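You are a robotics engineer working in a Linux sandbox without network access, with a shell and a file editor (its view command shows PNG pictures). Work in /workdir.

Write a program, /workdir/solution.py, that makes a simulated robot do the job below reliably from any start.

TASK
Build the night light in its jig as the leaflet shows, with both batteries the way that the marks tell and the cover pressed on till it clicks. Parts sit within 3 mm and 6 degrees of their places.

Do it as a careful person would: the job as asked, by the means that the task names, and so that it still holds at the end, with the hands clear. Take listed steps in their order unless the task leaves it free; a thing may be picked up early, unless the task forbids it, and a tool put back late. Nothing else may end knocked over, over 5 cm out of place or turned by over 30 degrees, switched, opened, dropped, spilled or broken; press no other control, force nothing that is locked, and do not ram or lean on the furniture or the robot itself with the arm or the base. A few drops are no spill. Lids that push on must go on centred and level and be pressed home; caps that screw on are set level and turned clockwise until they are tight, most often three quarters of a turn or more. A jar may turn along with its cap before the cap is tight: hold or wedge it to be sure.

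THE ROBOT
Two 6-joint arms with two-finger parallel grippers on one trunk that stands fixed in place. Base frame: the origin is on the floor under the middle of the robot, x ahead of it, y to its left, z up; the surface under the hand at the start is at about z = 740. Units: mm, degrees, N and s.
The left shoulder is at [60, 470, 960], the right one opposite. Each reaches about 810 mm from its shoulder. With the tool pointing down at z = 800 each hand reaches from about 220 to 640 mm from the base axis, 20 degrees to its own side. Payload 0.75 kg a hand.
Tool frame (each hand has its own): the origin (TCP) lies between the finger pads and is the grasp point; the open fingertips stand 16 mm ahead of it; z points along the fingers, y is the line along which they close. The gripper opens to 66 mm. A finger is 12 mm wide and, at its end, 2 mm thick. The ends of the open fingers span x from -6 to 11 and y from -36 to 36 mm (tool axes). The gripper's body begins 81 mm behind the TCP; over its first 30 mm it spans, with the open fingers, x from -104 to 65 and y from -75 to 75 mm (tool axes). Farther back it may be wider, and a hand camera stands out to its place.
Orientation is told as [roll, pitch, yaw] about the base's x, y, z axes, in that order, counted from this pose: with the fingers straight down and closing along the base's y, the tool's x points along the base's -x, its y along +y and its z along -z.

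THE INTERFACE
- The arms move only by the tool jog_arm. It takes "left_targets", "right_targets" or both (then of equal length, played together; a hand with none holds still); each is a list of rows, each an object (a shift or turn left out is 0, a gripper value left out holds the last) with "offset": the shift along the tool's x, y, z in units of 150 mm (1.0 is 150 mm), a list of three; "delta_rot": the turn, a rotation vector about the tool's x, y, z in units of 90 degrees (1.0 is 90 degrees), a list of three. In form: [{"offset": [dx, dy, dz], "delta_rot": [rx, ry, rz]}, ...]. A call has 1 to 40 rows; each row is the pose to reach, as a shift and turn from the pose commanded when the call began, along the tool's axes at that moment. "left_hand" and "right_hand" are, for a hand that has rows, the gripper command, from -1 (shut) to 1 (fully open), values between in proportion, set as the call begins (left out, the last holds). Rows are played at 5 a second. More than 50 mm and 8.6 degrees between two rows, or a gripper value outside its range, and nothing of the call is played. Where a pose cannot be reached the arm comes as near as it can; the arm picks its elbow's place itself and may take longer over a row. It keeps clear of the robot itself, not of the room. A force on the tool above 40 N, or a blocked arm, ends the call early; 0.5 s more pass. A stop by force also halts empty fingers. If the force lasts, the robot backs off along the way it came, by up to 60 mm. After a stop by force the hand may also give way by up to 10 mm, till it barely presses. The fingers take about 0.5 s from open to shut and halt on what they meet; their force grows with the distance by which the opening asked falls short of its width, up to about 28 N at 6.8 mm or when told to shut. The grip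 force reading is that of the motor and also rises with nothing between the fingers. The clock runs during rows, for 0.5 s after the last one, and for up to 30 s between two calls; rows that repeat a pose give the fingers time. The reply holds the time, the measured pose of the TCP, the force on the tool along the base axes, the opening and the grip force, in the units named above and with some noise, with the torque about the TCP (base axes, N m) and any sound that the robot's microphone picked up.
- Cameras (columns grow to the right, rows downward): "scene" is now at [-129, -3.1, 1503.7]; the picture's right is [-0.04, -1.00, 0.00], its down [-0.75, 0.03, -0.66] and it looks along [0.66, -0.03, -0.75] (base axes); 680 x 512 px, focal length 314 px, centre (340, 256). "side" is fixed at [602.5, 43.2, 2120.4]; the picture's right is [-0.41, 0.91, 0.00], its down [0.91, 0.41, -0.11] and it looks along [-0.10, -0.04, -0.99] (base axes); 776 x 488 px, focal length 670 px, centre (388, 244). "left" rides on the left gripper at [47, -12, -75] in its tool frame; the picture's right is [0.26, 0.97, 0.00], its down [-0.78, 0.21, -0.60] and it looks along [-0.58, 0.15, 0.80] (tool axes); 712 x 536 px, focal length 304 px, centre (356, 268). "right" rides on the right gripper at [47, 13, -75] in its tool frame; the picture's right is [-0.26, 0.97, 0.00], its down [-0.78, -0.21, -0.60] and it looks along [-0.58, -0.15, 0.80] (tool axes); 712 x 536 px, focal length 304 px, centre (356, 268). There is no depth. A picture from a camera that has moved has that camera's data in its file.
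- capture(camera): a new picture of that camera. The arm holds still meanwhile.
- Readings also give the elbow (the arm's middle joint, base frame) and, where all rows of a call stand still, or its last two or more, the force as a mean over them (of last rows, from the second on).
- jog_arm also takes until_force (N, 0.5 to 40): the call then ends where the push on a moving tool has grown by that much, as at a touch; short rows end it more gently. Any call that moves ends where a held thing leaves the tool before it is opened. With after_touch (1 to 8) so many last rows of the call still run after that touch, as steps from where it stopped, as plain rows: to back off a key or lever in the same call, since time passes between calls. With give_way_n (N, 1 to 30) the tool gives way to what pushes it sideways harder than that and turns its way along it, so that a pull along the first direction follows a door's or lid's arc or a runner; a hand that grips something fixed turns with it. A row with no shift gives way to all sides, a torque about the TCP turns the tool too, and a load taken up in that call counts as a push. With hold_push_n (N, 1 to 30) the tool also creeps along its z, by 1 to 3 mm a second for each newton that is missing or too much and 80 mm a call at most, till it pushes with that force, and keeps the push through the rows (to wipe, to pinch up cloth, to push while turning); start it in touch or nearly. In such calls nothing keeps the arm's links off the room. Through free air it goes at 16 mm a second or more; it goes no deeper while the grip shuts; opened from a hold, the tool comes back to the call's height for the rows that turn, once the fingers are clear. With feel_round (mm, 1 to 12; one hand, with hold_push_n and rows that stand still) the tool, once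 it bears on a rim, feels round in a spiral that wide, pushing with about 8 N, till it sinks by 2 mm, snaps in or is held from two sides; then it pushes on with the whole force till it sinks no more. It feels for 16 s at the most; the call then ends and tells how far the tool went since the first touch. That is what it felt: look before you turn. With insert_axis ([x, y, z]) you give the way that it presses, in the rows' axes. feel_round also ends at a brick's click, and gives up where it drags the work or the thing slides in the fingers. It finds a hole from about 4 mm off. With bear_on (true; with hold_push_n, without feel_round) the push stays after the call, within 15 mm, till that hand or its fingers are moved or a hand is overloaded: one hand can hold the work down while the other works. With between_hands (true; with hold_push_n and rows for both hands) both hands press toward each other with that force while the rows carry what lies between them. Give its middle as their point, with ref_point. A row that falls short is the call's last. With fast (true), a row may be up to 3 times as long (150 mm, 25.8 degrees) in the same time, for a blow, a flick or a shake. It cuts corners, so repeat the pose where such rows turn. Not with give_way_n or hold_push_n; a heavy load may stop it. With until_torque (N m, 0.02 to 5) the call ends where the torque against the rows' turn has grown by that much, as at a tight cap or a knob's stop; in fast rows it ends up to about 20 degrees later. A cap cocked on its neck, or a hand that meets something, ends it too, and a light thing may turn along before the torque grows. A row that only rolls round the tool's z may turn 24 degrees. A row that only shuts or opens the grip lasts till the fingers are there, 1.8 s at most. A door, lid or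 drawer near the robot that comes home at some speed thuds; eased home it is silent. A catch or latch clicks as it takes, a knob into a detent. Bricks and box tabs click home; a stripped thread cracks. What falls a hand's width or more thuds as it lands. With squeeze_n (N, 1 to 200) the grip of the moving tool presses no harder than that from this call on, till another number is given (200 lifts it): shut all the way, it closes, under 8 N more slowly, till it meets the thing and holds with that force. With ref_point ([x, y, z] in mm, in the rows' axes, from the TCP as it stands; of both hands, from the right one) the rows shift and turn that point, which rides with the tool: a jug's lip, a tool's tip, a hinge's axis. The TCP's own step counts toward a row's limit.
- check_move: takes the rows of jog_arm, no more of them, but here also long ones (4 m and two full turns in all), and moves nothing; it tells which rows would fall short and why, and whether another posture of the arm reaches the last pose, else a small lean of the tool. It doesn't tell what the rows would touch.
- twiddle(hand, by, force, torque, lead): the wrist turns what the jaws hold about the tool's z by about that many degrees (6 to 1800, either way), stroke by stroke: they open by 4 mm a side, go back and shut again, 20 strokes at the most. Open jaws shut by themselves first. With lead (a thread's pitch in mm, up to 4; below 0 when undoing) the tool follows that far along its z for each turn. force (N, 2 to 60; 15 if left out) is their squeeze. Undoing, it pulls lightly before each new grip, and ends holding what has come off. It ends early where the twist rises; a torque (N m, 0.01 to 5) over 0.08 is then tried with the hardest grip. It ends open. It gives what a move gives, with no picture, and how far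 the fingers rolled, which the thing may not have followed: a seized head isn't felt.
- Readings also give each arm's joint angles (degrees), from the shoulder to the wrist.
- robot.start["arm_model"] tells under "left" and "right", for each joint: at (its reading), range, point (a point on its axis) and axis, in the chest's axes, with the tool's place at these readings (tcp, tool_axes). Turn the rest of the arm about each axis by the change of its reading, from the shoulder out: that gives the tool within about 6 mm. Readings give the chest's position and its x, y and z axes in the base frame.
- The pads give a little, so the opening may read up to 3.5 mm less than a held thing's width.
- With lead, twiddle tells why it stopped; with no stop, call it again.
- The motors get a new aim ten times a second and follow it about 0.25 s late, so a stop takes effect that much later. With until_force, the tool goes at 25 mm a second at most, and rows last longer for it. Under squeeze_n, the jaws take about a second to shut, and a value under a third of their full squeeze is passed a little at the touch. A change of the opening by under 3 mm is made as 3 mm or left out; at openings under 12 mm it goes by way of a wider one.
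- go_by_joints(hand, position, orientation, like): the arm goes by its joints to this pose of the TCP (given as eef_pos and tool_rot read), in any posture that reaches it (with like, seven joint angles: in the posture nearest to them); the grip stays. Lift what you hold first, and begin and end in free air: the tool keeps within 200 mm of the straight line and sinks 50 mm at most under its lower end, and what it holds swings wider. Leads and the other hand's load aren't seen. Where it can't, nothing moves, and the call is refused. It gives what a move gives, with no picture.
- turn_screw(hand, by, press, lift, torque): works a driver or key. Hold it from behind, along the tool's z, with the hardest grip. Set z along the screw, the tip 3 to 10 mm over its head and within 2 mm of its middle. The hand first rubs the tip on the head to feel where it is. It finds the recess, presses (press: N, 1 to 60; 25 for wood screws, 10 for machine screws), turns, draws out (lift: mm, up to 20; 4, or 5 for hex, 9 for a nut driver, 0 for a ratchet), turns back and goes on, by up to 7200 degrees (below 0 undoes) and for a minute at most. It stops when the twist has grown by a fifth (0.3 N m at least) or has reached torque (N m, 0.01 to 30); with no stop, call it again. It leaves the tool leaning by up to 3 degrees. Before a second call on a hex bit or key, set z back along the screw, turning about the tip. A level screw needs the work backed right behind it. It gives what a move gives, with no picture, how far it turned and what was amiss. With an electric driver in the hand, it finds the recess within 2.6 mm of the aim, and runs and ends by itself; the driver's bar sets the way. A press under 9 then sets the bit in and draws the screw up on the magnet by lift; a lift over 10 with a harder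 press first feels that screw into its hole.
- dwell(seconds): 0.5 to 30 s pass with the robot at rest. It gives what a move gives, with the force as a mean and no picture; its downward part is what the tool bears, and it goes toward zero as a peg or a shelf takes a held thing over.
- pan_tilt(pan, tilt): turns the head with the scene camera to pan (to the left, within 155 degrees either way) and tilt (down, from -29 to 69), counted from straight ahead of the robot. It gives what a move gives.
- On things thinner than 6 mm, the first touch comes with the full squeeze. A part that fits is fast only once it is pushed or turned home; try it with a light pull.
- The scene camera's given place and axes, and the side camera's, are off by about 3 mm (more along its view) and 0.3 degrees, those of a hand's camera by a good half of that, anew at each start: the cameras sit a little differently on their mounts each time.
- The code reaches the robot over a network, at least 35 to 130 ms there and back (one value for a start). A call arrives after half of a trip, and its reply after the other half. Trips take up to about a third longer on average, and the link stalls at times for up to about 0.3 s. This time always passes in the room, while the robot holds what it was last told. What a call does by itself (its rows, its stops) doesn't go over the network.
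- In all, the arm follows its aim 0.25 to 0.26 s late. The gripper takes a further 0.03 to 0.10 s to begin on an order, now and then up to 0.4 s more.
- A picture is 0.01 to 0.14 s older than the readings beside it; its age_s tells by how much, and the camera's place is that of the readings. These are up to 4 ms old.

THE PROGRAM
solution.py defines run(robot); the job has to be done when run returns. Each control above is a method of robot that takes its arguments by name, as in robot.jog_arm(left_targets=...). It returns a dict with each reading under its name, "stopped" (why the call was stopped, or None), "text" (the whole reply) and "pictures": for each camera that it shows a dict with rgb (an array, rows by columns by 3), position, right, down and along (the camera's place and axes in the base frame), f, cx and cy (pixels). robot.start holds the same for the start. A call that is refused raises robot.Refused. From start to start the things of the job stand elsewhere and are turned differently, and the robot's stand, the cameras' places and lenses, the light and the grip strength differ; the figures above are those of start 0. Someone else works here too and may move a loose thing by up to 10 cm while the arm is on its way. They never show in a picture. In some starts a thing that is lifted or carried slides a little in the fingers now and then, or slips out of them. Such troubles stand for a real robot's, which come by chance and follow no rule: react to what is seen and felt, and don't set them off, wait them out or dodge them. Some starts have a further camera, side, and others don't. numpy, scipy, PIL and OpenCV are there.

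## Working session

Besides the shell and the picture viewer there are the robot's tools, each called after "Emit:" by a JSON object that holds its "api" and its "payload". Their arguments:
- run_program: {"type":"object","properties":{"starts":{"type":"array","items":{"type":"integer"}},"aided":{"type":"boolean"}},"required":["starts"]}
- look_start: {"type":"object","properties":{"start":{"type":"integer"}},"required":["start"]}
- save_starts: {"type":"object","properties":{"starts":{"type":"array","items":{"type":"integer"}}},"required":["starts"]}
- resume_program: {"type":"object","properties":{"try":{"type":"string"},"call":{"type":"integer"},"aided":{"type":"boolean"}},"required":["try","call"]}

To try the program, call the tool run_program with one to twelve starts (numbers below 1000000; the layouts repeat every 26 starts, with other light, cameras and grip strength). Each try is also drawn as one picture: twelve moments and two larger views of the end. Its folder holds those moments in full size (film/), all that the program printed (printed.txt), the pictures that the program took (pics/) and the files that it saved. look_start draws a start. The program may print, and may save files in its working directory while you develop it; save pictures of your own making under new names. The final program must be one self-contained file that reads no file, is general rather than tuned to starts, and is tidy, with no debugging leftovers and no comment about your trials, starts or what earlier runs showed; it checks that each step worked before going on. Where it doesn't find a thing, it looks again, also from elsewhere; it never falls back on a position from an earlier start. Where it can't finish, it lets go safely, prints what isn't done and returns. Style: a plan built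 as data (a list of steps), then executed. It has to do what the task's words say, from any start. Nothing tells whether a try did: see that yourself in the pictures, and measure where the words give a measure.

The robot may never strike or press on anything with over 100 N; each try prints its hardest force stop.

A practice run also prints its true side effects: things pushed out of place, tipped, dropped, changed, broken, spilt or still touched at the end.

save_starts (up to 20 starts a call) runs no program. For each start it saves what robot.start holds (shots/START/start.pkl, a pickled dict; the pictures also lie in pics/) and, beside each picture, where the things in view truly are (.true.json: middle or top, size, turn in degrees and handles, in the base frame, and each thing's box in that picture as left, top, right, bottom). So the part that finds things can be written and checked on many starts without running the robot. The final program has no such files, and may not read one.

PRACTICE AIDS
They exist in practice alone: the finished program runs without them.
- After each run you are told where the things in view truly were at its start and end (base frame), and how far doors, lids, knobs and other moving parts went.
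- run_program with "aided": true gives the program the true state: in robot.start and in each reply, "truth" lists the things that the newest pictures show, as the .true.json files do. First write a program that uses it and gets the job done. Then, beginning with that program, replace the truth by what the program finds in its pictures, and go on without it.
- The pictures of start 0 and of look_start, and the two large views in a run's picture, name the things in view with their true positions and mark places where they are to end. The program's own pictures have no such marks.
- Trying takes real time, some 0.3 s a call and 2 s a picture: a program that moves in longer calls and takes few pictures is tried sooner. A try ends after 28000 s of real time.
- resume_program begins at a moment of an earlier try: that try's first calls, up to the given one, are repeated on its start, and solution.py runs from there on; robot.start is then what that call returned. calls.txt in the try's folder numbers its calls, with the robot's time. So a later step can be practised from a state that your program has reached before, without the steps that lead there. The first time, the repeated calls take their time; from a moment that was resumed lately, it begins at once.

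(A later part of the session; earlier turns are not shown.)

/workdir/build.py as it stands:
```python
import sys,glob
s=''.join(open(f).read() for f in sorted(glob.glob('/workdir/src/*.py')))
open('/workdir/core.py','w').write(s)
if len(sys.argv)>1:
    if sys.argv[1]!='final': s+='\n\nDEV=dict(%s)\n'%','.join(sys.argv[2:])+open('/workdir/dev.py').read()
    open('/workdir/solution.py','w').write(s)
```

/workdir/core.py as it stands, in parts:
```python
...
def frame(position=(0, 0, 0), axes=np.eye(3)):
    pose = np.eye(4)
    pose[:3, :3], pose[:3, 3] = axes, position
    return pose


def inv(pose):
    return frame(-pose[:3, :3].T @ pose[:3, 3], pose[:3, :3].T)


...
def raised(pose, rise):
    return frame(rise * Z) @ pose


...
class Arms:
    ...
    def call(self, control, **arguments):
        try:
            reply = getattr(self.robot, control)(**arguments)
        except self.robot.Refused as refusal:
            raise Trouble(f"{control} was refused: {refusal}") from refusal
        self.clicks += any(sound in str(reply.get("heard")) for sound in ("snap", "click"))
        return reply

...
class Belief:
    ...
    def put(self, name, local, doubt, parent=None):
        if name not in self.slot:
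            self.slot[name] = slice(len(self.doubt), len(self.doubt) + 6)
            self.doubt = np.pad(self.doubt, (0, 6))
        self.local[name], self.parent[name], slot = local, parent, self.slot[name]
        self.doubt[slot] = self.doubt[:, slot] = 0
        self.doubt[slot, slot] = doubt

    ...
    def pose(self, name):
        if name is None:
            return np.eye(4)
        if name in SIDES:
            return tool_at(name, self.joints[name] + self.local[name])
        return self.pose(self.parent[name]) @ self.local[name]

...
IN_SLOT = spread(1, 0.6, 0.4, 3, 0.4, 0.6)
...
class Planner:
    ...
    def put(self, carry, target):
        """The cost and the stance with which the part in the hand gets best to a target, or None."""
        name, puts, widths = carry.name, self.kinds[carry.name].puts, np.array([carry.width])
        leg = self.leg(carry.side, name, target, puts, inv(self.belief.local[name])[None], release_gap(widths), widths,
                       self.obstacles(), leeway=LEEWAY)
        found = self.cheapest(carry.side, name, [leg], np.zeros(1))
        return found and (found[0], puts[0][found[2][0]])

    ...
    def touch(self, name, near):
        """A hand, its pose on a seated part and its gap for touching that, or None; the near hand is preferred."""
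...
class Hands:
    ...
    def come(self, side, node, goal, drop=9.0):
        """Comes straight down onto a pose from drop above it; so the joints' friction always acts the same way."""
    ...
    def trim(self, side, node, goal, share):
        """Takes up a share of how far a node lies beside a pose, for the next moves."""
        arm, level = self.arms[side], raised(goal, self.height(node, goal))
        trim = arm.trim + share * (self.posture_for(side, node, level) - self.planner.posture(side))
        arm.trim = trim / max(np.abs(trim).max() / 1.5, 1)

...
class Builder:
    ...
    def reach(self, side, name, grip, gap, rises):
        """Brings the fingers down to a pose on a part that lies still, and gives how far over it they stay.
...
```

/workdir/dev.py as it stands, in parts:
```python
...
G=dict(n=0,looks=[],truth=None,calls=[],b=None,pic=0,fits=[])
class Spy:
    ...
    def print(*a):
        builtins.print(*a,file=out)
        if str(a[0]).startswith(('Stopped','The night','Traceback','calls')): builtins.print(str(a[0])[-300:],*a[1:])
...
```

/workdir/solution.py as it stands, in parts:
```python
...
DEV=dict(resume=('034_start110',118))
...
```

```bash
cd /workdir && cat src/g_planner.py; cat t_lean5.py t_lean2.py t_lean.py
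```

```text
# ---------------------------------------------------------------- planning

LEANS = np.arange(-72, 73, 6)
BERTH, TIGHT, LEEWAY = 18.0, -0.5, 0.25
LIFTS = sorted(product([(0, 0)] + list(product((7, 14, 24), (0, 1))), repeat=2),
               key=lambda pair: sum(angle * (1 + 0.3 * fold) for angle, fold in pair))
REST_PLACES = [(x, y, yaw) for x in (340, 400) for y in range(-180, 181, 60) for yaw in range(-90, 90, 30)]
RELAY_COST = 5.0
FREE_SIGHT = unit(np.array([-0.27, 0.0, 1.0]))


@dataclass
class Carry:
    """One pick and put: the tool's pose on the part, the fingers' gap before and in the hold, and the pick's stance.

    The part comes from the pose source and is bound for the pose place on the thing base (None: the table).
    """
    name: str
    cost: float
    side: str
    grip: np.ndarray
    opening: float
    width: float
    stance: np.ndarray
    source: np.ndarray
    base: str = None
    place: np.ndarray = None
    setbacks: int = 0


@dataclass
class Leg:
    """One end of a carry: for each stance and grip the tool's pose and its cost.

    For each grip, the fingers have to miss the obstacles while open to the gap, and the others once shut to the width.
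    """
    tools: np.ndarray
    costs: np.ndarray
    gaps: np.ndarray
    widths: np.ndarray
    obstacles: list
    others: list
    leeway: float


def grips_of(holds, margins=((0, 0),), slants=()):
    """Tool poses in the part's frame, with their openings, widths and costs. Both fingertips reach down to the hold."""
    grips = []
    rolls = [(swing(0, angle), np.sin(np.radians(abs(angle))), cost) for angle, cost in either_way(slants)]
    for lean, flip in product(LEANS, (0, 180)):
        tool = swing(1, lean) @ frame(axes=TOOL_DOWN) @ swing(2, flip) @ frame((-3, 0, -12))
        tool = raised(tool, -apply(tool, [(-2, 0, 16), (8, 0, 16)])[:, 2].min())
        awkward = (lean / 45) ** 2 + max(-tool[2, 0], 0) * 2.5
        for (x, y, z, yaw, width, cost), (roll, sine, slant_cost) in product(holds, rolls):
            pose = placed(x, y, z - sine * width / 2, yaw) @ roll @ tool
            grips += [(pose, width + margin, width, awkward + cost + slant_cost + extra) for margin, extra in margins]
    return [np.array(column) for column in zip(*grips)]


def release_gap(width):
    return np.clip(width + 7, 13, 66)


class Planner:
    """Chooses grips, viewpoints and routes. Postures here are true ones: readings plus their errors."""

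    def __init__(self, eyes):
        self.eyes, self.arms, self.belief, self.kinds = eyes, eyes.arms, eyes.belief, eyes.kinds
        self.grips = {name: grips_of(kind.holds, kind.margins, kind.slants) for name, kind in self.kinds.items() if kind.holds}
        self.gripper, self.shunned = gripper_points(), {side: [] for side in SIDES}
        self.skins = {name: skin(self.kinds[name].hull, 8) for name in self.grips}

    def posture(self, side):
        return self.arms[side].joints + self.belief.local[side]

    def strain(self, side, postures, leeway=0.0):
        return strain(postures - self.belief.local[side], leeway)

    def shun(self, side):
        """Makes postures like an arm's present one dearer, so that a fresh try goes another way."""
        self.shunned[side].append(wrist_of(self.belief.pose(side)))

    def held(self, side):
        return next((name for name in self.eyes.known() if self.belief.parent[name] == f"{side} hand"), None)

    def obstacles(self, without=()):
        names = [name for name in self.eyes.known()
                 if name not in without and name not in (self.held("left"), self.held("right"))]
        return [(ROOM, np.eye(4))] + [(self.kinds[name].hull, self.belief.pose(name)) for name in names]

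    def arm_as_obstacle(self, side, posture=None):
        frames, part = links(side, self.posture(side) if posture is None else posture), self.held(side)
        shapes = [(finger_solids(round(self.arms[side].gap)) + GRIPPER_BODY, frames[6]),
                  ([box(0, 0, 80, 90, -30, FOREARM + 40, "finger")], frames[2])]
        return shapes + ([(self.kinds[part].hull, frames[6] @ self.belief.local[part])] if part else [])

    def clearance(self, side, postures, gap, obstacles, load=None, far=30.0):
        """The least room that the arm, and the points of a load on it, have in each posture, up to far."""
        points, shifts, radii = self.gripper
        if load is not None:
            points, shifts, radii = np.vstack([points, load]), np.vstack([shifts, 0 * load]), np.r_[radii, 0 * load[:, 0]]
        points = points + np.reshape(gap, (-1, 1, 1)) * shifts
        frames = links(side, np.atleast_2d(postures))
        forearm = np.linspace(frames[2][:, :3, 3], frames[3][:, :3, 3], 9, axis=1)
        hand = points @ np.swapaxes(frames[6][:, :3, :3], 1, 2) + frames[6][:, None, :3, 3]
        room = np.full(len(hand), float(far))
        for points, radii in ((hand, radii), (forearm, np.full(9, 48.0))):
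            (xs, ys, zs), reach = np.moveaxis(points, -1, 0).copy(), radii.max() + far
            for solids, pose in obstacles:
                corners = apply(pose, np.vstack([solid.corners for solid in solids]))
                low, high = corners.min(0) - reach, corners.max(0) + reach
                rows, columns = np.nonzero((zs < high[2]) & (zs > low[2]) & (xs < high[0]) & (xs > low[0])
                                           & (ys < high[1]) & (ys > low[1]))
                if len(rows):
                    local = apply(inv(pose), points[rows, columns])
                    np.minimum.at(room, rows, np.min([solid.clearance(local) for solid in solids], 0) - radii[columns])
        return room

    def route(self, side, goal, gap):
        """Postures from here to the goal that keep clear of everything, or None."""
        start, part = self.posture(side), self.held(side)
        load = apply(self.belief.local[part], self.skins[part]) if part else None
        other_arm = self.arm_as_obstacle(OTHER[side])
        obstacles = self.obstacles() + other_arm
        ends = self.clearance(side, [start, goal], gap, obstacles, load)
        if ends[1] < 0 or self.clearance(side, goal, gap, other_arm, load)[0] < BERTH:
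            return None
        for lifts in LIFTS:
            tops = [end + angle * np.array([0, -1 - 0.6 * fold, 1.3 * fold, 0, 0.3 * fold, 0])
                    for end, (angle, fold) in zip((start, goal), lifts)]
            stops = [start, *tops, goal]
            way = np.vstack([between(side, a, b, 24) for a, b in zip(stops, stops[1:]) if np.any(a != b)] or [[goal]])
            tools = tool_at(side, np.vstack([start, way]))
            gone = np.cumsum([sum(apart(a, b) * np.array([1, 2])) for a, b in zip(tools, tools[1:])])
            wanted = np.minimum(BERTH, np.minimum(ends[0] + 0.15 * gone, ends[1] + 0.15 * (gone[-1] - gone)) - 2)
            if np.all(self.clearance(side, way, gap, obstacles, load) >= wanted):
                return way
        return None

    def crowding(self, side, leg, stances, grips, rise):
        """The cost of coming down by rise onto each of these choices of a leg, and of shutting the fingers there."""
        tools, room, least = leg.tools[stances, grips], np.full(len(grips), 60.0), TIGHT - 6 * leg.leeway
        checks = [(lift, leg.gaps, leg.obstacles, 0) for lift in np.unique(np.linspace(0, rise, 3))]
        for lift, gaps, obstacles, slack in checks + [(0, leg.widths, leg.others, 0.5)] * (rise > 0):
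            free = np.flatnonzero(room >= least)
            for batch in (free[first:first + 200] for first in range(0, len(free), 200)):
                postures = joints_for(side, raised(tools[batch], lift))
                found = self.clearance(side, postures, gaps[grips[batch]], obstacles, far=3)
                room[batch] = np.minimum(room[batch], found + slack)
        return np.where(room < least, np.inf, np.maximum(3 - room, 0) ** 2 / 2)

    def leg(self, side, name, pose, stances, grips, gaps, widths, others, own=(), leeway=0.0):
        turns, costs = stances
        tools = pose @ turns[:, None] @ grips
        strains = [[self.strain(side, joints_for(side, raised(row, rise)), leeway) for row in tools]
                   for rise in (0, self.kinds[name].headroom)]
        dislike = sum(5 * np.exp(-np.sum((wrist_of(tools) - wrist)[..., :2] ** 2, -1) / 30 ** 2) for wrist in self.shunned[side])
        return Leg(tools, costs[:, None] + np.maximum(*strains) + dislike, gaps, widths, others + list(own), others, leeway)

    def cheapest(self, side, name, legs, grip_costs, limit=np.inf):
        """The cost, the best grip and a stance for each leg, or None.

        Crowding is slow to reckon and so is added only where it may change the choice.
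        """
        checked = [np.zeros(leg.costs.shape, bool) for leg in legs]
        while True:
            totals = grip_costs + sum(leg.costs.min(0) for leg in legs)
            grips = np.argsort(totals)[:40]
            grips = grips[totals[grips] < limit]
            if not len(grips):
                return None
            stances = [np.argmin(leg.costs[:, grips], 0) for leg in legs]
            waiting = [~done[stance, grips] for done, stance in zip(checked, stances)]
            if not any(wait[0] for wait in waiting):
                return totals[grips[0]], grips[0], [stance[0] for stance in stances]
            for leg, done, stance, wait in zip(legs, checked, stances, waiting):
                chosen = stance[wait], grips[wait]
                leg.costs[chosen] += self.crowding(side, leg, *chosen, self.kinds[name].headroom)
                done[chosen] = True

    def carry(self, name, source, target, limit=np.inf, without=()):
        """The best way for one hand to take a part from one pose to another."""
        kind, (grips, openings, widths, costs) = self.kinds[name], self.grips[name]
        others, best = self.obstacles((name, *without)), None
        for side in SIDES:
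            legs = [self.leg(side, name, source, kind.picks, grips, openings, widths, others, [(kind.hull, source)]),
                    self.leg(side, name, target, kind.puts, grips, release_gap(widths), widths, others)]
            found = self.cheapest(side, name, legs, costs, best.cost if best else limit)
            if found:
                cost, grip, (stance, _) = found
                best = Carry(name, cost, side, grips[grip], openings[grip], widths[grip], kind.picks[0][stance], source)
        return best

    def rests(self, name):
        """Poses on free parts of the table, near the robot."""
        kind, others = self.kinds[name], self.obstacles((name,))[1:]
        for (x, y, yaw), end in product(REST_PLACES, (0,) if kind.two_ended else (0, 180)):
            rest = placed(x, y, TABLE_TOP - kind.hull[0].corners[:, 2].min(), yaw + end)
            points = apply(rest, self.skins[name])
            if points[:, 0].min() > 280 and all(solid.clearance(apply(inv(pose), points)).min() > 30
                                                for solids, pose in others for solid in solids):
                yield rest

    def relay(self, name, target, limit=np.inf):
        """The first of two carries to the target, by way of a place on the table."""
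        kind, (grips, openings, widths, costs), others = self.kinds[name], self.grips[name], self.obstacles((name,))
        source, rests, hopes, best = self.belief.pose(name), list(self.rests(name)), 0, None
        for pose, turns, gaps in ((source, kind.picks, openings), (target, kind.puts, release_gap(widths))):
            cheapest = np.full(len(rests), np.inf)
            for side in SIDES:
                leg = self.leg(side, name, pose, turns, grips, gaps, widths, others)
                totals = costs + leg.costs.min(0)
                usable = np.argsort(totals)[:min(3000, np.isfinite(totals).sum())]
                totals = totals[usable] + np.minimum(self.crowding(side, leg, leg.costs.argmin(0)[usable], usable, 0), 30)
                cheapest = np.minimum(cheapest, [np.min(totals + self.strain(side, joints_for(side, rest @ grips[usable])),
                                                        initial=np.inf) for rest in rests])
            hopes += cheapest
        for hope, rest in sorted(zip(hopes, rests), key=itemgetter(0))[:8]:
            first = self.carry(name, source, rest, limit) if hope < limit else None
            second = first and self.carry(name, rest, target, limit - first.cost)
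            if second:
                best, first.place, limit = first, rest, first.cost + second.cost - 1
        return best

    def first_carry(self, name, target):
        """The carry to make now: to the target, or to a place on the table from which that goes better."""
        direct = self.carry(name, self.belief.pose(name), target)
        limit = (direct.cost if direct else np.inf) - RELAY_COST
        return direct if name in PANES or limit < 3 else self.relay(name, target, limit) or direct

    def clear_off(self, name):
        """The best carry of a part to any free place on the table."""
        best = None
        for rest in self.rests(name):
            if carry := self.carry(name, self.belief.pose(name), rest, best.cost - 0.5 if best else np.inf):
                best, carry.place = carry, rest
        return best

    def in_the_way(self, name, other):
        """Whether a part can't be taken anywhere as things are, but could without the other one."""
        source = self.belief.pose(name)
        return not self.carry(name, source, source) and bool(self.carry(name, source, source, without=(other,)))

    def put(self, carry, target):
        """The cost and the stance with which the part in the hand gets best to a target, or None."""
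        name, puts, widths = carry.name, self.kinds[carry.name].puts, np.array([carry.width])
        leg = self.leg(carry.side, name, target, puts, inv(self.belief.local[name])[None], release_gap(widths), widths,
                       self.obstacles(), leeway=LEEWAY)
        found = self.cheapest(carry.side, name, [leg], np.zeros(1))
        return found and (found[0], puts[0][found[2][0]])

    def nearest_rest(self, carry):
        """A free place on the table for the part in the hand, or else the one that it came from."""
        here = self.belief.pose(carry.name)
        rests = sorted(self.rests(carry.name), key=lambda rest: np.dot(apart(here, rest), [1, 2]))
        offers = [(put[0], rest) for rest in rests[:60] if (put := self.put(carry, rest))]
        return min(offers, key=itemgetter(0))[1] if offers else carry.source

    def touch(self, name, near):
        """A hand, its pose on a seated part and its gap for touching that, or None; the near hand is preferred."""
        kind, offers = self.kinds[name], []
        grips, gaps, _, costs = grips_of(kind.touches)
        for side in SIDES:
            leg = self.leg(side, name, self.belief.pose(name), kind.tilts, grips, gaps, gaps, self.obstacles((name,)))
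            if found := self.cheapest(side, name, [leg], costs + 2 * (side != near)):
                cost, grip, (stance,) = found
                offers.append((cost, side, kind.tilts[0][stance] @ grips[grip], gaps[grip]))
        return min(offers, key=itemgetter(0))[1:] if offers else None

    def viewpoint(self, side, point, towards, distance, obstacles):
        """A posture whose camera looks at a point from about this distance, about in this direction."""
        mount = self.belief.local[f"{side} camera"][:3, 3]
        azimuth, lean, twist, farther = np.array(list(product(
            range(0, 360, 30), range(0, 81, 16), range(0, 360, 20), (1, 1.2, 1.5, 1.9)))).T
        tools = swing(2, azimuth) @ swing(1, lean) @ swing(2, twist) @ frame(axes=TOOL_DOWN)
        sights = tools[:, :3, :3] @ FREE_SIGHT
        tools[:, :3, 3] = point - distance * farther[:, None] * sights - tools[:, :3, :3] @ mount
        postures = joints_for(side, tools)
        costs = 12 * np.sum((sights - unit(towards)) ** 2, 1) + 6 * (farther - 1) + self.strain(side, postures)
        costs += np.abs(postures - self.posture(side)).max(1) / 60
        best = [index for index in np.argsort(costs)[:600] if np.isfinite(costs[index])]
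        for first in range(0, len(best), 40):
            batch = postures[best[first:first + 40]]
            clear = self.clearance(side, batch, 66, obstacles) > BERTH + 6
            if clear.any():
                return batch[np.argmax(clear)]
        return None
from ov import *
for a in sys.argv[1:]:
    run,first=a.split(':');D=load(run)
    print(run)
    for n,k,kw,o in D['calls']:
        if n<int(first): continue
        t={x['name']:x for x in o.get('truth') or []}
        if 'sun pane' in t and 'right_hand' in kw or 'sun pane' in t and 'right_eef_pos' in o and o['right_eef_pos'][1]>-200:
            print(' ',n,k[:4],'pane',t['sun pane']['centre'],'tcp',o['right_eef_pos'],'gap',o['right_finger_gap'],kw.get('right_hand',''))
import pickle,glob,sys,numpy as np
for a in sys.argv[1:]:
    run,name=a.split(':')
    L=pickle.load(open(f'runs/{run}/log.pkl','rb'));last=None;print(a)
    seq=sorted([(c[0],c[3].get('truth'),c[1]+str(c[2])[:30]) for c in L['calls']]+[(l['n'],l['truth'],'look %d %s'%(i,l['side'])) for i,l in enumerate(L['looks'])],key=lambda x:x[0])
    for n,t,w in seq:
        for x in t or []:
            if name in x['name'] and (k:=(x['centre'],x['tilt'],x['yaw'],x['foot_top_z']))!=last: last=k;print('  ',n,w,k)
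import pickle,glob,sys,numpy as np
for d in sorted(sum([glob.glob(f'runs/{r}_*/log.pkl') for r in sys.argv[1:]],[])):
    L=pickle.load(open(d,'rb'));last={}
    seq=sorted([(c[0],c[3].get('truth')) for c in L['calls']]+[(l['n'],l['truth']) for l in L['looks']],key=lambda x:x[0])
    for n,t in seq:
        for x in t or []: last[x['name']]=x
    if 'wooden cover' not in last: continue
    c=np.array(last['wooden cover']['centre'])
    print(d[5:-8],'cover',c,' '.join('%s %+.0f'%(p,last[p+' pane']['centre'][0]-c[0]-o) for p,o in(('meadow',-12),('mountain',0),('sun',12)) if p+' pane' in last))
print(last['sun pane'])
```

```bash
cd /workdir && python t_lean5.py 039_start118:349 | cut -c1-140 | head -150; cat runs/039_start118/dev.txt | tail -70 | cut -c1-200
```

```text
039_start118
  353 jog_ pane [599.0, -50.0, 852.0] tcp [591.6, -101.5, 901.7] gap 33.9 0.030303030303030276
  354 jog_ pane [599.0, -50.0, 852.0] tcp [588.9, -53.6, 949.4] gap 33.9 
  356 jog_ pane [599.0, -50.0, 852.0] tcp [589.5, -55.0, 922.0] gap 33.9 
  358 jog_ pane [599.0, -50.0, 852.0] tcp [587.1, -54.2, 914.2] gap 33.9 
  360 jog_ pane [599.0, -50.0, 852.0] tcp [586.9, -53.8, 906.2] gap 33.9 
  361 jog_ pane [599.0, -50.0, 852.0] tcp [586.0, -54.2, 894.9] gap 33.9 
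  362 jog_ pane [601.0, -50.0, 852.0] tcp [586.0, -54.3, 894.9] gap 5.9 -0.8484848484848485
  363 jog_ pane [605.0, -50.0, 852.0] tcp [586.0, -54.3, 894.8] gap 33.9 0.030303030303030276
  364 jog_ pane [605.0, -50.0, 852.0] tcp [586.9, -53.9, 942.0] gap 33.9 
  368 jog_ pane [605.0, -50.0, 852.0] tcp [587.7, -54.2, 944.5] gap 33.9 
  370 jog_ pane [605.0, -50.0, 852.0] tcp [586.8, -54.7, 922.9] gap 33.9 
  372 jog_ pane [605.0, -50.0, 852.0] tcp [587.1, -54.2, 913.5] gap 33.9 
  374 jog_ pane [605.0, -50.0, 852.0] tcp [586.9, -53.5, 905.8] gap 33.9 
  375 jog_ pane [605.0, -50.0, 852.0] tcp [586.6, -54.0, 900.0] gap 33.9 
  376 jog_ pane [605.0, -50.0, 852.0] tcp [585.8, -53.9, 894.5] gap 33.9 
  377 jog_ pane [601.0, -50.0, 852.0] tcp [585.6, -53.9, 893.2] gap 5.6 -0.8484848484848485
  378 jog_ pane [606.0, -50.0, 852.0] tcp [585.7, -53.9, 893.1] gap 33.6 0.030303030303030276
  379 jog_ pane [606.0, -50.0, 852.0] tcp [586.6, -54.6, 939.8] gap 33.6 
  383 jog_ pane [606.0, -50.0, 852.0] tcp [586.9, -55.1, 945.5] gap 33.6 
  385 jog_ pane [606.0, -50.0, 852.0] tcp [586.1, -54.1, 923.3] gap 33.6 
  387 jog_ pane [606.0, -50.0, 852.0] tcp [586.0, -54.1, 915.4] gap 33.6 
  389 jog_ pane [606.0, -50.0, 852.0] tcp [585.4, -53.9, 907.2] gap 33.6 
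  390 jog_ pane [606.0, -50.0, 852.0] tcp [584.7, -54.1, 900.3] gap 33.6 
  391 jog_ pane [606.0, -50.0, 852.0] tcp [584.6, -54.0, 898.2] gap 33.6 
  392 jog_ pane [601.0, -50.0, 852.0] tcp [584.5, -53.8, 897.2] gap 5.2 -0.8484848484848485
  393 jog_ pane [605.0, -50.0, 852.0] tcp [583.6, -54.4, 892.3] gap 34.3 0.030303030303030276
  394 jog_ pane [605.0, -50.0, 852.0] tcp [585.1, -54.6, 945.5] gap 34.3 
  398 jog_ pane [605.0, -50.0, 852.0] tcp [584.8, -49.5, 945.7] gap 34.3 
  400 jog_ pane [605.0, -50.0, 852.0] tcp [584.8, -48.4, 920.9] gap 34.3 
  402 jog_ pane [605.0, -50.0, 852.0] tcp [584.5, -48.3, 915.5] gap 34.3 
  404 jog_ pane [605.0, -50.0, 852.0] tcp [582.9, -48.6, 907.2] gap 34.3 
  405 jog_ pane [605.0, -50.0, 852.0] tcp [584.4, -48.2, 899.3] gap 34.3 
  406 jog_ pane [605.0, -50.0, 852.0] tcp [584.1, -48.1, 897.5] gap 34.3 
  407 jog_ pane [600.0, -50.0, 852.0] tcp [584.0, -47.9, 896.3] gap 4.5 -0.8484848484848485
  408 jog_ pane [597.0, -50.0, 852.0] tcp [584.0, -47.8, 896.1] gap 34.3 0.030303030303030276
  409 jog_ pane [597.0, -50.0, 852.0] tcp [584.2, -48.8, 940.7] gap 34.3 
  413 jog_ pane [597.0, -50.0, 852.0] tcp [585.2, -48.8, 944.8] gap 34.3 
  415 jog_ pane [597.0, -50.0, 852.0] tcp [586.3, -48.4, 923.5] gap 34.3 
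  417 jog_ pane [597.0, -50.0, 852.0] tcp [584.8, -48.3, 916.0] gap 34.3 
  419 jog_ pane [597.0, -50.0, 852.0] tcp [584.9, -48.3, 908.8] gap 34.3 
  420 jog_ pane [597.0, -50.0, 852.0] tcp [583.3, -48.2, 898.4] gap 34.3 
  421 jog_ pane [597.0, -50.0, 852.0] tcp [583.4, -48.4, 895.5] gap 34.3 
  422 jog_ pane [599.0, -50.0, 852.0] tcp [583.0, -48.3, 893.6] gap 4.9 -0.8484848484848485
  423 jog_ pane [597.0, -50.0, 852.0] tcp [583.0, -48.3, 893.6] gap 33.9 0.030303030303030276
  424 jog_ pane [597.0, -50.0, 852.0] tcp [583.8, -49.0, 941.7] gap 33.9 
  428 jog_ pane [597.0, -50.0, 852.0] tcp [586.3, -55.2, 941.9] gap 33.9 
  430 jog_ pane [597.0, -50.0, 852.0] tcp [587.4, -54.8, 923.1] gap 33.9 
  432 jog_ pane [597.0, -50.0, 852.0] tcp [584.9, -54.6, 912.5] gap 33.9 
  434 jog_ pane [597.0, -50.0, 852.0] tcp [586.4, -54.6, 906.3] gap 33.9 
  435 jog_ pane [597.0, -50.0, 852.0] tcp [584.7, -53.6, 898.1] gap 33.9 
  436 jog_ pane [597.0, -50.0, 852.0] tcp [584.5, -53.5, 896.1] gap 33.9 
  437 jog_ pane [601.0, -50.0, 852.0] tcp [584.6, -53.5, 894.6] gap 5.6 -0.8484848484848485
  438 jog_ pane [597.0, -50.0, 852.0] tcp [584.7, -53.5, 894.4] gap 33.6 0.030303030303030276
  439 jog_ pane [597.0, -50.0, 852.0] tcp [586.0, -53.7, 940.8] gap 33.6 
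  443 jog_ pane [597.0, -50.0, 852.0] tcp [588.0, -54.2, 944.7] gap 33.6 
  445 jog_ pane [597.0, -50.0, 852.0] tcp [587.7, -54.7, 924.1] gap 33.6 
  447 jog_ pane [597.0, -50.0, 852.0] tcp [586.7, -54.6, 911.9] gap 33.6 
  449 jog_ pane [597.0, -50.0, 852.0] tcp [587.6, -53.8, 907.8] gap 33.6 
  450 jog_ pane [597.0, -50.0, 852.0] tcp [585.9, -54.4, 899.5] gap 33.6 
  451 jog_ pane [597.0, -50.0, 852.0] tcp [585.8, -54.3, 897.3] gap 33.6 
  452 jog_ pane [601.0, -50.0, 852.0] tcp [585.8, -54.3, 895.0] gap 5.2 -0.8484848484848485
  453 jog_ pane [601.0, -50.0, 852.0] tcp [585.6, -54.1, 893.4] gap 33.9 0.030303030303030276
  454 jog_ pane [602.0, -50.0, 852.0] tcp [587.1, -53.9, 941.5] gap 33.9 
  457 jog_ pane [602.0, -50.0, 852.0] tcp [587.5, -53.7, 943.8] gap 33.9 
 - locate #409
 look 24 (#410) left
    ~24 sun pane True 0.98 of 55 s1.3 moved [-0.2  0.1  0.   3.7  0.1  0.1] vs truth [-0.3 14.1  0. ] 1.3
 look 25 (#411) right
    ?25 jig True 0.70 of 101 s0.5 / 0.70 of 101 s0.2 moved [-0.2  0.2  0.   0.   0.   0. ] vs truth [-0.9 13.7  0.6] 1.1
   misfit 25 over 0.1 beside 0.3 [-0.2  0.1  0.   3.7  0.1  0.1] vs truth [-0.4 14.1  0.1] 1.3
   misfit 25 over 0.1 beside 0.3 [-0.2  0.1  0.   3.7  0.1  0.1] vs truth [-0.4 14.1  0.1] 1.3
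   misfit 25 over 0.1 beside 0.3 [-0.2  0.1  0.   3.7  0.1  0.1] vs truth [-0.4 14.1  0.1] 1.3
 look 26 (#412) left
    ~26 sun pane True 0.98 of 55 s1.3 moved [-0.3  0.1  0.   3.7  0.1  0.1] vs truth [-0.4 14.1  0. ] 1.3
   leans [-0.3  0.1  0.   3.7  0.1  0.1]
 - stand_up #412
   ~travel #413 right [598. -49. 962.] q [23. 59. 38. 73. 65. 85.]
 look 27 (#414) right
   ~trim [25.   2.9 -8.4 -0.4 -0.3 -0.6]
 look 28 (#416) right
    ?28 cover True 0.68 of 161 s1.3 / 0.72 of 152 s0.2 moved [ 0.3 -0.1 -0.   0.  -0.  -0. ] vs truth [-0.4 13.8 -0.1] 1.2
   ~trim [17.9  1.2 -5.9  0.  -0.   0.1]
 look 29 (#418) right
    ?29 cover True 0.60 of 185 s1.1 / 0.64 of 173 s0.2 moved [ 0.2 -0.1 -0.   0.  -0.  -0. ] vs truth [-0.4 13.8 -0.1] 1.2
   ~trim [10.8  1.  -3.7 -0.1 -0.  -0. ]
 - locate #424
 look 30 (#425) left
    ~30 sun pane True 0.98 of 55 s1.3 moved [-0.2  0.1  0.   3.7  0.1  0.1] vs truth [-0.4 14.   0.1] 1.3
 look 31 (#426) right
   misfit 31 over 0.1 beside 0.3 [-0.2  0.1  0.   3.6  0.1  0.1] vs truth [-0.4 14.   0.1] 1.3
   misfit 31 over 0.1 beside 0.3 [-0.2  0.1  0.   3.6  0.1  0.1] vs truth [-0.4 14.   0.1] 1.3
   misfit 31 over 0.1 beside 0.3 [-0.2  0.1  0.   3.6  0.1  0.1] vs truth [-0.4 14.   0.1] 1.3
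 look 32 (#427) left
    ~32 sun pane True 1.00 of 55 s1.3 moved [-0.3  0.1  0.   3.7  0.1  0.1] vs truth [-0.4 14.1  0.1] 1.2
   leans [-0.3  0.1  0.   3.6  0.1  0.1]
 - stand_up #427
   ~travel #428 right [599. -55. 959.] q [23. 58. 39. 74. 66. 85.]
 look 33 (#429) right
   ~trim [24.4  3.2 -8.9 -0.6 -0.2 -0.4]
 look 34 (#431) right
   ~trim [14.6  0.2 -5.1  0.4 -0.3  0.4]
 look 35 (#433) right
   ~trim [ 8.3  1.4 -3.3 -0.2 -0.3 -0.3]
 - locate #439
 look 36 (#440) left
    ~36 sun pane True 1.00 of 54 s1.3 moved [-0.3  0.1  0.   3.6  0.1  0.1] vs truth [-0.4 14.1  0.1] 1.3
 look 37 (#441) right
   misfit 37 over 0.1 beside 0.3 [-0.2  0.1  0.   3.6  0.1  0.1] vs truth [-0.4 14.1  0.1] 1.3
   misfit 37 over 0.1 beside 0.3 [-0.2  0.1  0.   3.6  0.1  0.1] vs truth [-0.4 14.1  0.1] 1.3
   misfit 37 over 0.1 beside 0.3 [-0.2  0.1  0.   3.6  0.1  0.1] vs truth [-0.4 14.1  0.1] 1.3
 look 38 (#442) left
    ~38 sun pane True 1.00 of 54 s1.3 moved [-0.3  0.1  0.   3.6  0.1  0.1] vs truth [-0.4 14.1  0.1] 1.3
   leans [-0.3  0.1  0.   3.6  0.1  0.1]
 - stand_up #442
   ~travel #443 right [600. -54. 962.] q [23. 59. 39. 74. 66. 85.]
 look 39 (#444) right
   ~trim [25.5  2.6 -9.1 -0.5 -0.3 -0.5]
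 look 40 (#446) right
   ~trim [14.   0.9 -4.9  0.3 -0.3  0.3]
 look 41 (#448) right
   ~trim [ 9.9  1.9 -3.2 -0.3  0.2 -0.4]
 - locate #454
 look 42 (#455) left
    ~42 sun pane True 0.95 of 59 s0.3 moved [-0.1  0.   0.  -0.3  0.1  0.1] vs truth [-0.8 14.1  0.2] 1.2
 look 43 (#456) right
    ~43 sun pane True 0.84 of 56 s0.7 moved [ 0.  -0.2 -0.1 -0.2  0.1 -0.2] vs truth [-0.8 13.9  0.1] 1.1
   misfit 43 over 0.1 beside 0.2 [-0.1 -0.1 -0.1 -0.5  0.2 -0.1] vs truth [-0.8 13.9  0.1] 1.1
   misfit 43 over 0.1 beside 0.2 [-0.1 -0.1 -0.1 -0.5  0.2 -0.1] vs truth [-0.8 13.9  0.1] 1.1
   misfit 43 over 0.1 beside 0.2 [-0.1 -0.1 -0.1 -0.5  0.2 -0.1] vs truth [-0.8 13.9  0.1] 1.1
== 1 withdraw #456
   ~travel #457 left [ 419.  469. 1036.] q [ 0.  0. 95.  0. 85.  0.]
   ~travel #458 right [ 420. -472. 1037.] q [ 0.  0. 95.  0. 85.  0.]
The night light is built.
calls 458 pictures 44 real 212 cpu 16 MB 206
```

```bash
cd /workdir && cat dev.py; python t_lean.py 027 028 029 034 | cut -c1-120
```

```text
import pickle,time,copy,traceback,os
np.set_printoptions(precision=1,suppress=True,linewidth=220)
G=dict(n=0,looks=[],truth=None,calls=[],b=None,pic=0,fits=[])
class Spy:
    def __init__(s,r): s.r=r;s.start=r.start;s.Refused=r.Refused
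    def __getattr__(s,k):
        f=getattr(s.r,k)
        def g(**kw):
            o=f(**kw);G['n']+=1
            if o.get('truth'): G['truth']=o['truth']
            if k=='capture': p=o['pictures'][kw['camera']];G['picture']=dict(p,rgb=cv2.imencode('.png',p['rgb'])[1]);G['pic']+=1
            else: G['calls'].append((G['n'],k,{a:b for a,b in kw.items() if 'targets' not in a},{a:b for a,b in o.items() if a!='pictures'}));G['reply']=o
            if o.get('stopped') or o.get('heard') or 'short' in o['text'] or DEV.get('text'):
                print('   !#%d'%G['n'],k,kw.get('hold_push_n',''),' '.join(l for l in o['text'].split('\n') if not l.startswith(('left','right','t:','chest','head')))[:300])
            return o
        return g
def snap(b):
    return dict(belief=copy.deepcopy(b.belief),arms=copy.deepcopy(b.arms.arms),whites=dict(b.eyes.whites),mounts=dict(b.eyes.mounts),
                eyes=copy.deepcopy({k:v for k,v in b.eyes.__dict__.items() if k not in('arms','kinds','belief','view')}),
                extra=copy.deepcopy({k:(v.__dict__ if isinstance(v,Carry) else v) for k,v in b.__dict__.items() if k not in('arms','kinds','belief','eyes','planner','hands')}),step=G.get('step'))
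def true_of(name,pose):
    best=None
    for t in G['truth'] or []:
        if t['name'].split()[-1]==name.split()[-1] and ('pane' not in name or t['name']==name) or (name=='jig' and 'chassis' in t['name']):
            c=apply(pose,[0,0,{'cover':21.2,'light bar':3.5,'meadow pane':30,'mountain pane':49,'sun pane':68,'jig':24}.get(name,0)]);d=c-t['centre']
            if best is None or np.linalg.norm(d)<np.linalg.norm(best[0]): best=d,(heading(pose)-t['yaw']+90)%180-90
    return '' if best is None else 'vs truth %s %.1f'%(np.round(best[0],1),best[1])
def wrap(cls,name,after=None,before=None):
    if not hasattr(cls,name): return
    f=getattr(cls,name)
    def g(self,*a,**k):
        x=before(self,*a,**k) if before else None
        r=f(self,*a,**k)
        if after: after(self,r,x,*a,**k)
        return r
    g.__name__=name
    setattr(cls,name,g)
def on_capture(s,view,x,side):
    G['looks'].append(dict(n=G['n'],side=side,pic=G['picture'],before=snap(G['b']),truth=G['truth'],tracked=[]))
    print(' look %d (#%d) %s'%(len(G['looks'])-1,G['n'],side))
def pre_track(s,view,side,name,*a): G['fits']=[];return s.belief.relative(side+' camera',name)
def on_track(s,r,x,view,side,name,*a,**k):
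    G['looks'][-1]['after']=snap(G['b'])
    if r is None: return
    G['looks'][-1]['tracked'].append(name)
    if name in s.fixed and r and len(G['fits'])==1 and not DEV.get('all'): return
    print('    %s%d %s %s %s moved %s'%('~' if r and len(G['fits'])==1 else '?',len(G['looks'])-1,name,r,' / '.join('%.2f of %.0f s%.1f'%(f.share,f.expected,f.surprise) for f in G['fits']),np.round(to_twist(inv(x)@s.belief.relative(side+' camera',name)),1)),true_of(name,s.belief.pose(name)) if name in s.kinds else '')
def on_survey(s,r,x,names,*a):
    G['looks'].append(dict(n=G['n'],side='scene',pic=G['picture'],before=x,after=snap(G['b']),truth=G['truth'],tracked=list(names)))
    print(' survey %d (#%d)'%(len(G['looks'])-1,G['n']),'; '.join('%s %s'%(n[:6],'%.0f %.0f %.0f'%(*s.belief.pose(n)[:2,3],heading(s.belief.pose(n))) if n in s.belief.local else 'MISSING') for n in names))
wrap(Eyes,'capture',on_capture)
wrap(Eyes,'fit',lambda s,r,*a,**k:G['fits'].append(r))
wrap(Eyes,'track',on_track,pre_track)
wrap(Eyes,'survey',on_survey,lambda *a:snap(G['b']))
wrap(Eyes,'search',lambda s,r,x,side,name,*a:print('   search',len(G['looks'])-1,name,r,s.belief.pose(name)[:3,3] if r else ''))
wrap(Eyes,'whiter_end',lambda s,r,x,view,side,name:print('    ~whiter %.2f'%r) if r>0.1 else print('    ?whiter %.2f look %d'%(r,len(G['looks'])-1)))
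wrap(Eyes,'take_hold',lambda s,r,x,side,name,*a:print('   gap',s.arms[side].gap,'F',G['reply'][side+'_finger_force'],'off plan',to_twist(s.belief.local[name]@G['b'].carry.grip)))
wrap(Hands,'trim',lambda s,r,x,side,node,goal,share:print('   %s'%('peck' if share<0.5 else '~trim'),to_twist(inv(goal)@s.belief.pose(node))))
wrap(Hands,'travel',lambda s,r,x,side,posture,*a:print('   ~travel #%d'%G['n'],side,np.round(s.belief.pose(side)[:3,3]),'q',np.round(posture)))
def on_misfit(s,r,x,name,goal):
    P=s.belief.pose(name);d=to_twist(inv(goal)@P)
    if abs(d[5])>90: d=to_twist(inv(goal)@P@swing(2,180))
    if r[1]<30: print('   misfit %d over %.1f beside %.1f'%(len(G['looks'])-1,*r),d,true_of(name,P))
wrap(Builder,'misfit',on_misfit)
def tell(c):
    if c is None: return 'NONE'
    g=c.grip;tip=apply(g,[3,0,16])
    return '%s %s w%.0f/%.0f cost %.1f along %.0f z %.0f lean %.0f cam %s roll %.0f %s'%(c.name,c.side,c.width,c.opening,c.cost,tip[0],tip[2],np.degrees(np.arctan2(g[0,2]+g[1,2],-g[2,2])),'up' if g[2,0]>=0 else 'down',np.degrees(np.arcsin(c.stance[2,1]))+np.degrees(np.arcsin(abs(g[2,1]))),'' if c.base else 'REST %s %.0f'%(c.place[:2,3],heading(c.place)))
wrap(Builder,'choose_carry',lambda s,r,x,name,*a:print('   plan',tell(r),'(%.0f s)'%(time.time()-x)),lambda *a:time.time())
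wrap(Planner,'clear_off',lambda s,r,x,name,*a:print('   plan',tell(r),'(%.0f s)'%(time.time()-x)),lambda *a:time.time())
wrap(Arms,'push_till_click',lambda s,r,x,side,forces:print('   pushed',forces,r,'moved',tool_at(side,s[side].joints)[:3,3]-x),lambda s,side,*a:tool_at(side,s[side].joints)[:3,3])
wrap(Builder,'lean',lambda s,r,x,name:print('   leans' if r else '   ~leans',np.round(to_twist(inv(s.seats[name][1])@s.belief.local[name]),1)))
for _n in ('stand_up','pick','insert','lay_down','release','press','locate','set_aside'):
    wrap(Builder,_n,None,lambda s,*a,_n=_n,**k:print(' -',_n,'#%d'%G['n']))
def on_step(s,action,*details):
    G['step']=([p[1:] for p in PLAN]+[(action,*details)]).index((action,*details));print('==',G['step'],action.__name__,*details,'#%d'%G['n'])
wrap(Builder,'carry_out',None,on_step)
_init=Builder.__init__
def init(s,robot): G['b']=s;_init(s,robot)
Builder.__init__=init
_Trouble_init=Trouble.__init__
def trouble(s,*a): print('   TROUBLE #%d'%G['n'],*a);_Trouble_init(s,*a)
Trouble.__init__=trouble
if DEV.get('until'): del PLAN[DEV['until']:]
if DEV.get('skip'): PLAN[:]=[p for i,p in enumerate(PLAN) if i not in DEV['skip']]
if DEV.get('rounds'): ROUNDS=DEV['rounds']
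if DEV.get('patch'): exec(open('/workdir/exp.py').read(),globals());globals()[DEV['patch']]()
_run=run
def resumed(robot):
    global Builder
    name,index=DEV['resume']
    l=pickle.load(open('/workdir/runs/%s/log.pkl'%name,'rb'))['looks'][index];st=l.get('after') or l['before']
    G['n']=l['n'];read=Arm.read;Arm.read=lambda s,r:setattr(s,'joints',PARKED)
    b=Builder(robot);Arm.read=read
    for s,d in st['arms'].items(): b.arms[s].__dict__.update(d)
    b.belief.__dict__=st['belief'];b.eyes.__dict__.update(st['eyes']);b.__dict__.update(st['extra'])
    if b.carry: b.carry=Carry(**b.carry)
    b.touches=st['extra'].get('presses',b.touches)
    print('resumed at call',G['n'])
    if DEV.get('exp'):
        exec(open('/workdir/exp.py').read(),globals());globals()[DEV['exp']](b)
    else:
        del PLAN[:DEV.get('step',st['step'])];Builder=lambda r:b;_run(robot)
def run(robot):
    import builtins
    global print
    out=open('dev.txt','w',buffering=1)
    def print(*a):
        builtins.print(*a,file=out)
        if str(a[0]).startswith(('Stopped','The night','Traceback','calls')): builtins.print(str(a[0])[-300:],*a[1:])
    t0=time.time()
    try: (resumed if 'resume' in DEV else _run)(Spy(robot))
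    except Exception: print(traceback.format_exc())
    finally:
        b=G['b']
        print('calls',G['n'],'pictures',G['pic'],'real %.0f cpu %.0f'%(time.time()-t0,time.process_time()),'MB',__import__('resource').getrusage(0).ru_maxrss//1000)
        for l in G['looks']:
            for k in('before','after'):
                if k in l: l[k]=dict(l[k],belief=l[k]['belief'].__dict__,arms={a:v.__dict__ for a,v in l[k]['arms'].items()})
        pickle.dump({k:G.get(k) for k in('looks','calls')},open('log.pkl','wb'))
027_start37 cover [540.   0. 775.] meadow +1 mountain +1 sun +0
027_start43 cover [ 540. -100.  775.] meadow +1 mountain +0 sun +0
027_start62 cover [540.   0. 775.] meadow +0 mountain +0 sun +0
027_start64 cover [ 540. -100.  775.] meadow +0 mountain +0 sun -5
027_start66 cover [590. -50. 775.] meadow +0 mountain +0 sun -3
027_start76 cover [540.   0. 775.] meadow +0 mountain +0 sun +0
027_start80 cover [540.   0. 775.] meadow +0 mountain +0 sun +0
027_start81 cover [ 540. -100.  775.] meadow -1 mountain +0 sun +0
027_start82 cover [540.   0. 775.] meadow +1 mountain +1 sun +1
027_start83 cover [ 540. -100.  775.] meadow +1 mountain +1 sun +1
027_start84 cover [590.   0. 775.] meadow +0 mountain +3 sun -2
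027_start85 cover [ 540. -100.  775.] meadow +1 mountain +0 sun +0
028_start64 cover [ 540. -100.  775.] meadow +1 mountain +0 sun +0
028_start84 cover [590.   0. 775.] meadow +0 mountain +0 sun -2
028_start86 cover [590. -50. 775.] meadow +0 mountain +0 sun -2
028_start87 cover [540.   0. 775.] meadow +0 mountain +0 sun +0
028_start88 cover [540.   0. 775.] meadow +0 mountain -3 sun +0
028_start89 cover [540.   0. 775.] meadow +0 mountain +0 sun +0
028_start90 cover [649. 140. 769.] meadow -152 mountain -99 sun -46
028_start91 cover [540.  50. 775.] meadow +0 mountain +0 sun +0
028_start92 cover [590. -50. 775.] meadow -1 mountain +0 sun -5
028_start93 cover [590. -50. 775.] meadow +0 mountain +0 sun +0
028_start94 cover [540.  50. 775.] meadow +0 mountain +0 sun +5
028_start95 cover [553. 342. 761.] meadow -56 mountain -3 sun +50
029_start100 cover [540.   0. 775.] meadow +1 mountain +1 sun +1
029_start101 cover [540.   0. 775.] meadow +0 mountain +0 sun +0
029_start102 cover [540.   0. 775.] meadow +0 mountain +0 sun +0
029_start103 cover [ 540. -100.  775.] meadow +1 mountain +1 sun +1
029_start104 cover [541.   0. 775.] meadow +0 mountain +0 sun -1
029_start105 cover [ 540. -100.  775.] meadow +0 mountain +1 sun +1
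029_start106 cover [540.  -1. 775.] meadow +0 mountain +0 sun -5
029_start90 cover [ 540. -100.  775.] meadow -1 mountain +0 sun +0
029_start96 cover [540.   0. 775.] meadow +1 mountain +1 sun +0
029_start97 cover [ 540. -100.  775.] meadow +0 mountain +0 sun +0
029_start98 cover [ 540. -100.  775.] meadow +1 mountain +0 sun +0
029_start99 cover [540.   0. 775.] meadow +0 mountain -3 sun +0
034_start107 cover [ 540. -100.  775.] meadow +0 mountain +0 sun +0
034_start108 cover [540.   0. 775.] meadow +0 mountain +0 sun +0
034_start109 cover [ 540. -100.  775.] meadow +0 mountain +0 sun +0
034_start110 cover [590.   0. 775.] meadow +0 mountain -1 sun -1
034_start111 cover [ 540. -100.  775.] meadow +0 mountain +0 sun +0
034_start112 cover [590. -50. 775.] meadow +0 mountain +0 sun +0
034_start113 cover [540.   0. 775.] meadow +0 mountain +0 sun +0
034_start116 cover [ 540. -100.  775.] meadow +1 mountain +1 sun +1
034_start118 cover [590. -50. 775.] meadow +0 mountain +0 sun +0
034_start119 cover [590. -50. 775.] meadow +0 mountain +0 sun +0
034_start120 cover [540.  50. 775.] meadow +0 mountain +0 sun +0
034_start121 cover [ 540. -100.  775.] meadow +1 mountain +1 sun +1
{'name': 'sun pane', 'centre': [553.0, -99.0, 852.0], 'size': [120.0, 3.0, 136.0], 'yaw': -90.0, 'tilt': 0, 'foot_top_z'
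```

```bash
cd /workdir && cat >> exp.py <<'E'

def sweep(b):
    name='sun pane'; base,place=b.seats[name]
    b.belief.put(name,place,IN_SLOT,base)
    side,grip,gap=b.planner.touch(name,b.last_side)
    b.reach(side,name,grip,gap,(24,16,8))
    hand=f'{side} hand'
    def at(off,twice=True):
        g=b.belief.pose(name)@frame(off*Y)@grip
        b.hands.come(side,hand,raised(g,.5),7)
        if twice: b.hands.trim(side,hand,g,0.7); b.hands.come(side,hand,raised(g,.5),7)
        return (inv(b.belief.pose(name))@b.belief.pose(hand))[1,3]-grip[1,3]
    def pane(): return [t for t in G['truth'] if t['name']==name][0]['centre'][0]-[t for t in G['truth'] if 'cover' in t['name']][0]['centre'][0]-12
    for width,dwell in DEV['cases']:
        for lean in (-1,1):
            for off in range(-3,4):
                if pane()*lean<3: at(lean*7,False);b.hands.grip(side,7);b.hands.grip(side,gap)
                p0=pane()
                real=at(off);b.hands.grip(side,width)
                if dwell: b.arms.call('dwell',seconds=dwell)
                p1=pane();g=b.arms[side].gap;b.hands.grip(side,gap);b.arms.call('dwell',seconds=1);p2=pane()
                print('SW width',width,'dwell',dwell,'off %d real %.1f gap %.1f'%(off,real,g),'pane %+.0f %+.0f %+.0f'%(p0,p1,p2),'OK' if abs(p2)<2 else '')
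E
python build.py dev "resume=('034_start118',125)" "exp='sweep'" "cases=((5,2),(7,2),(9,2))"
```

```text
(no output)
```

Emit:
{"api": "resume_program", "payload": {"try": "034_start118", "call": 349, "aided": true}}

```text
start 118: the program ran to its end; ended at 1262 s after 342 calls; force stops 0; side effects: none; picture: runs/042_start118/film.png
truly, at the start (base frame, mm): light bar middle [600.0, 210.0, 759.0], turned -90.0 degrees; meadow pane middle [535.0, -300.0, 776.0], turned -90.0 degrees; mountain pane middle [600.0, -300.0, 795.0], turned -90.0 degrees; sun pane middle [665.0, -300.0, 814.0], turned -90.0 degrees; battery middle [446.0, -53.0, 747.0], turned 100.0 degrees; battery middle [662.0, 211.0, 755.0], turned -12.0 degrees; wooden cover middle [454.0, 207.0, 766.0], turned 73.0 degrees; night light chassis middle [590.0, -50.0, 764.0], turned -90.0 degrees
truly, at the end (base frame, mm): meadow pane middle [578.0, -50.0, 815.0], turned -90.0 degrees; mountain pane middle [590.0, -50.0, 834.0], turned -90.0 degrees; sun pane middle [602.0, -49.0, 852.0], turned -90.0 degrees; wooden cover middle [590.0, -50.0, 775.0], turned 90.0 degrees; night light chassis middle [590.0, -50.0, 764.0], turned -90.0 degrees; leaflet middle [897.0, -183.0, 873.0], turned -74.0 degrees
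calls 691 pictures 3 real 824 cpu 5 MB 206
```

```bash
cd /workdir && grep SW runs/042_start118/dev.txt
```

```text
SW width 5 dwell 2 off -3 real -3.2 gap 5.9 pane -3 -3 -3 
SW width 5 dwell 2 off -2 real -2.6 gap 5.6 pane -3 -3 -3 
SW width 5 dwell 2 off -1 real -2.1 gap 5.2 pane -3 -1 -5 
SW width 5 dwell 2 off 0 real -0.1 gap 4.5 pane -5 -1 +0 OK
SW width 5 dwell 2 off 1 real 1.2 gap 5.6 pane -5 +0 -2 
SW width 5 dwell 2 off 2 real 1.4 gap 4.2 pane -5 +0 -5 
SW width 5 dwell 2 off 3 real 2.5 gap 4.2 pane -5 +0 -2 
SW width 5 dwell 2 off -3 real -3.3 gap 4.9 pane +4 -3 -5 
SW width 5 dwell 2 off -2 real -2.5 gap 5.9 pane +4 -2 -5 
SW width 5 dwell 2 off -1 real -1.1 gap 5.6 pane +4 -1 -3 
SW width 5 dwell 2 off 0 real -1.0 gap 5.9 pane +4 +0 +4 
SW width 5 dwell 2 off 1 real 0.7 gap 5.9 pane +4 +0 +0 OK
SW width 5 dwell 2 off 2 real 2.5 gap 5.2 pane +4 +0 +0 OK
SW width 5 dwell 2 off 3 real 2.1 gap 5.6 pane +4 +0 -3 
SW width 7 dwell 2 off -3 real -3.6 gap 7.3 pane -3 -3 -3 
SW width 7 dwell 2 off -2 real -0.8 gap 6.3 pane -3 -1 +4 
SW width 7 dwell 2 off -1 real -0.9 gap 7.3 pane -5 -1 +0 OK
SW width 7 dwell 2 off 0 real -1.1 gap 8.0 pane -5 +0 +0 OK
SW width 7 dwell 2 off 1 real 1.3 gap 7.3 pane -5 +0 +0 OK
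SW width 7 dwell 2 off 2 real 1.6 gap 5.9 pane -5 -1 +0 OK
SW width 7 dwell 2 off 3 real 2.1 gap 6.3 pane -5 +0 +3 
SW width 7 dwell 2 off -3 real -2.7 gap 6.3 pane +3 -3 -3 
SW width 7 dwell 2 off -2 real -2.8 gap 7.3 pane +4 -3 -5 
SW width 7 dwell 2 off -1 real -0.9 gap 7.0 pane +4 +0 -5 
SW width 7 dwell 2 off 0 real -0.5 gap 7.7 pane +4 +0 +0 OK
SW width 7 dwell 2 off 1 real 0.5 gap 7.0 pane +4 +0 +0 OK
SW width 7 dwell 2 off 2 real 1.9 gap 7.7 pane +4 +0 +0 OK
SW width 7 dwell 2 off 3 real 3.1 gap 7.3 pane +4 +0 +0 OK
SW width 9 dwell 2 off -3 real -1.9 gap 9.1 pane -5 -3 -4 
SW width 9 dwell 2 off -2 real -1.6 gap 8.0 pane -4 -3 -4 
SW width 9 dwell 2 off -1 real -0.9 gap 8.0 pane -4 -1 -5 
SW width 9 dwell 2 off 0 real 0.7 gap 8.0 pane -5 -2 -5 
SW width 9 dwell 2 off 1 real 1.6 gap 8.0 pane -5 -1 -5 
SW width 9 dwell 2 off 2 real 2.6 gap 8.4 pane -5 +1 +4 
SW width 9 dwell 2 off 3 real 4.0 gap 9.1 pane -5 +2 +4 
SW width 9 dwell 2 off -3 real -3.1 gap 8.4 pane +4 -3 -4 
SW width 9 dwell 2 off -2 real -1.6 gap 9.8 pane +4 -3 -5 
SW width 9 dwell 2 off -1 real -2.3 gap 9.1 pane +4 -3 -5 
SW width 9 dwell 2 off 0 real -1.7 gap 8.8 pane +4 -3 -4 
SW width 9 dwell 2 off 1 real 0.8 gap 9.4 pane +4 +0 +0 OK
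SW width 9 dwell 2 off 2 real 0.9 gap 8.0 pane +4 +0 -2 
SW width 9 dwell 2 off 3 real 2.7 gap 8.4 pane +4 +0 +0 OK
```

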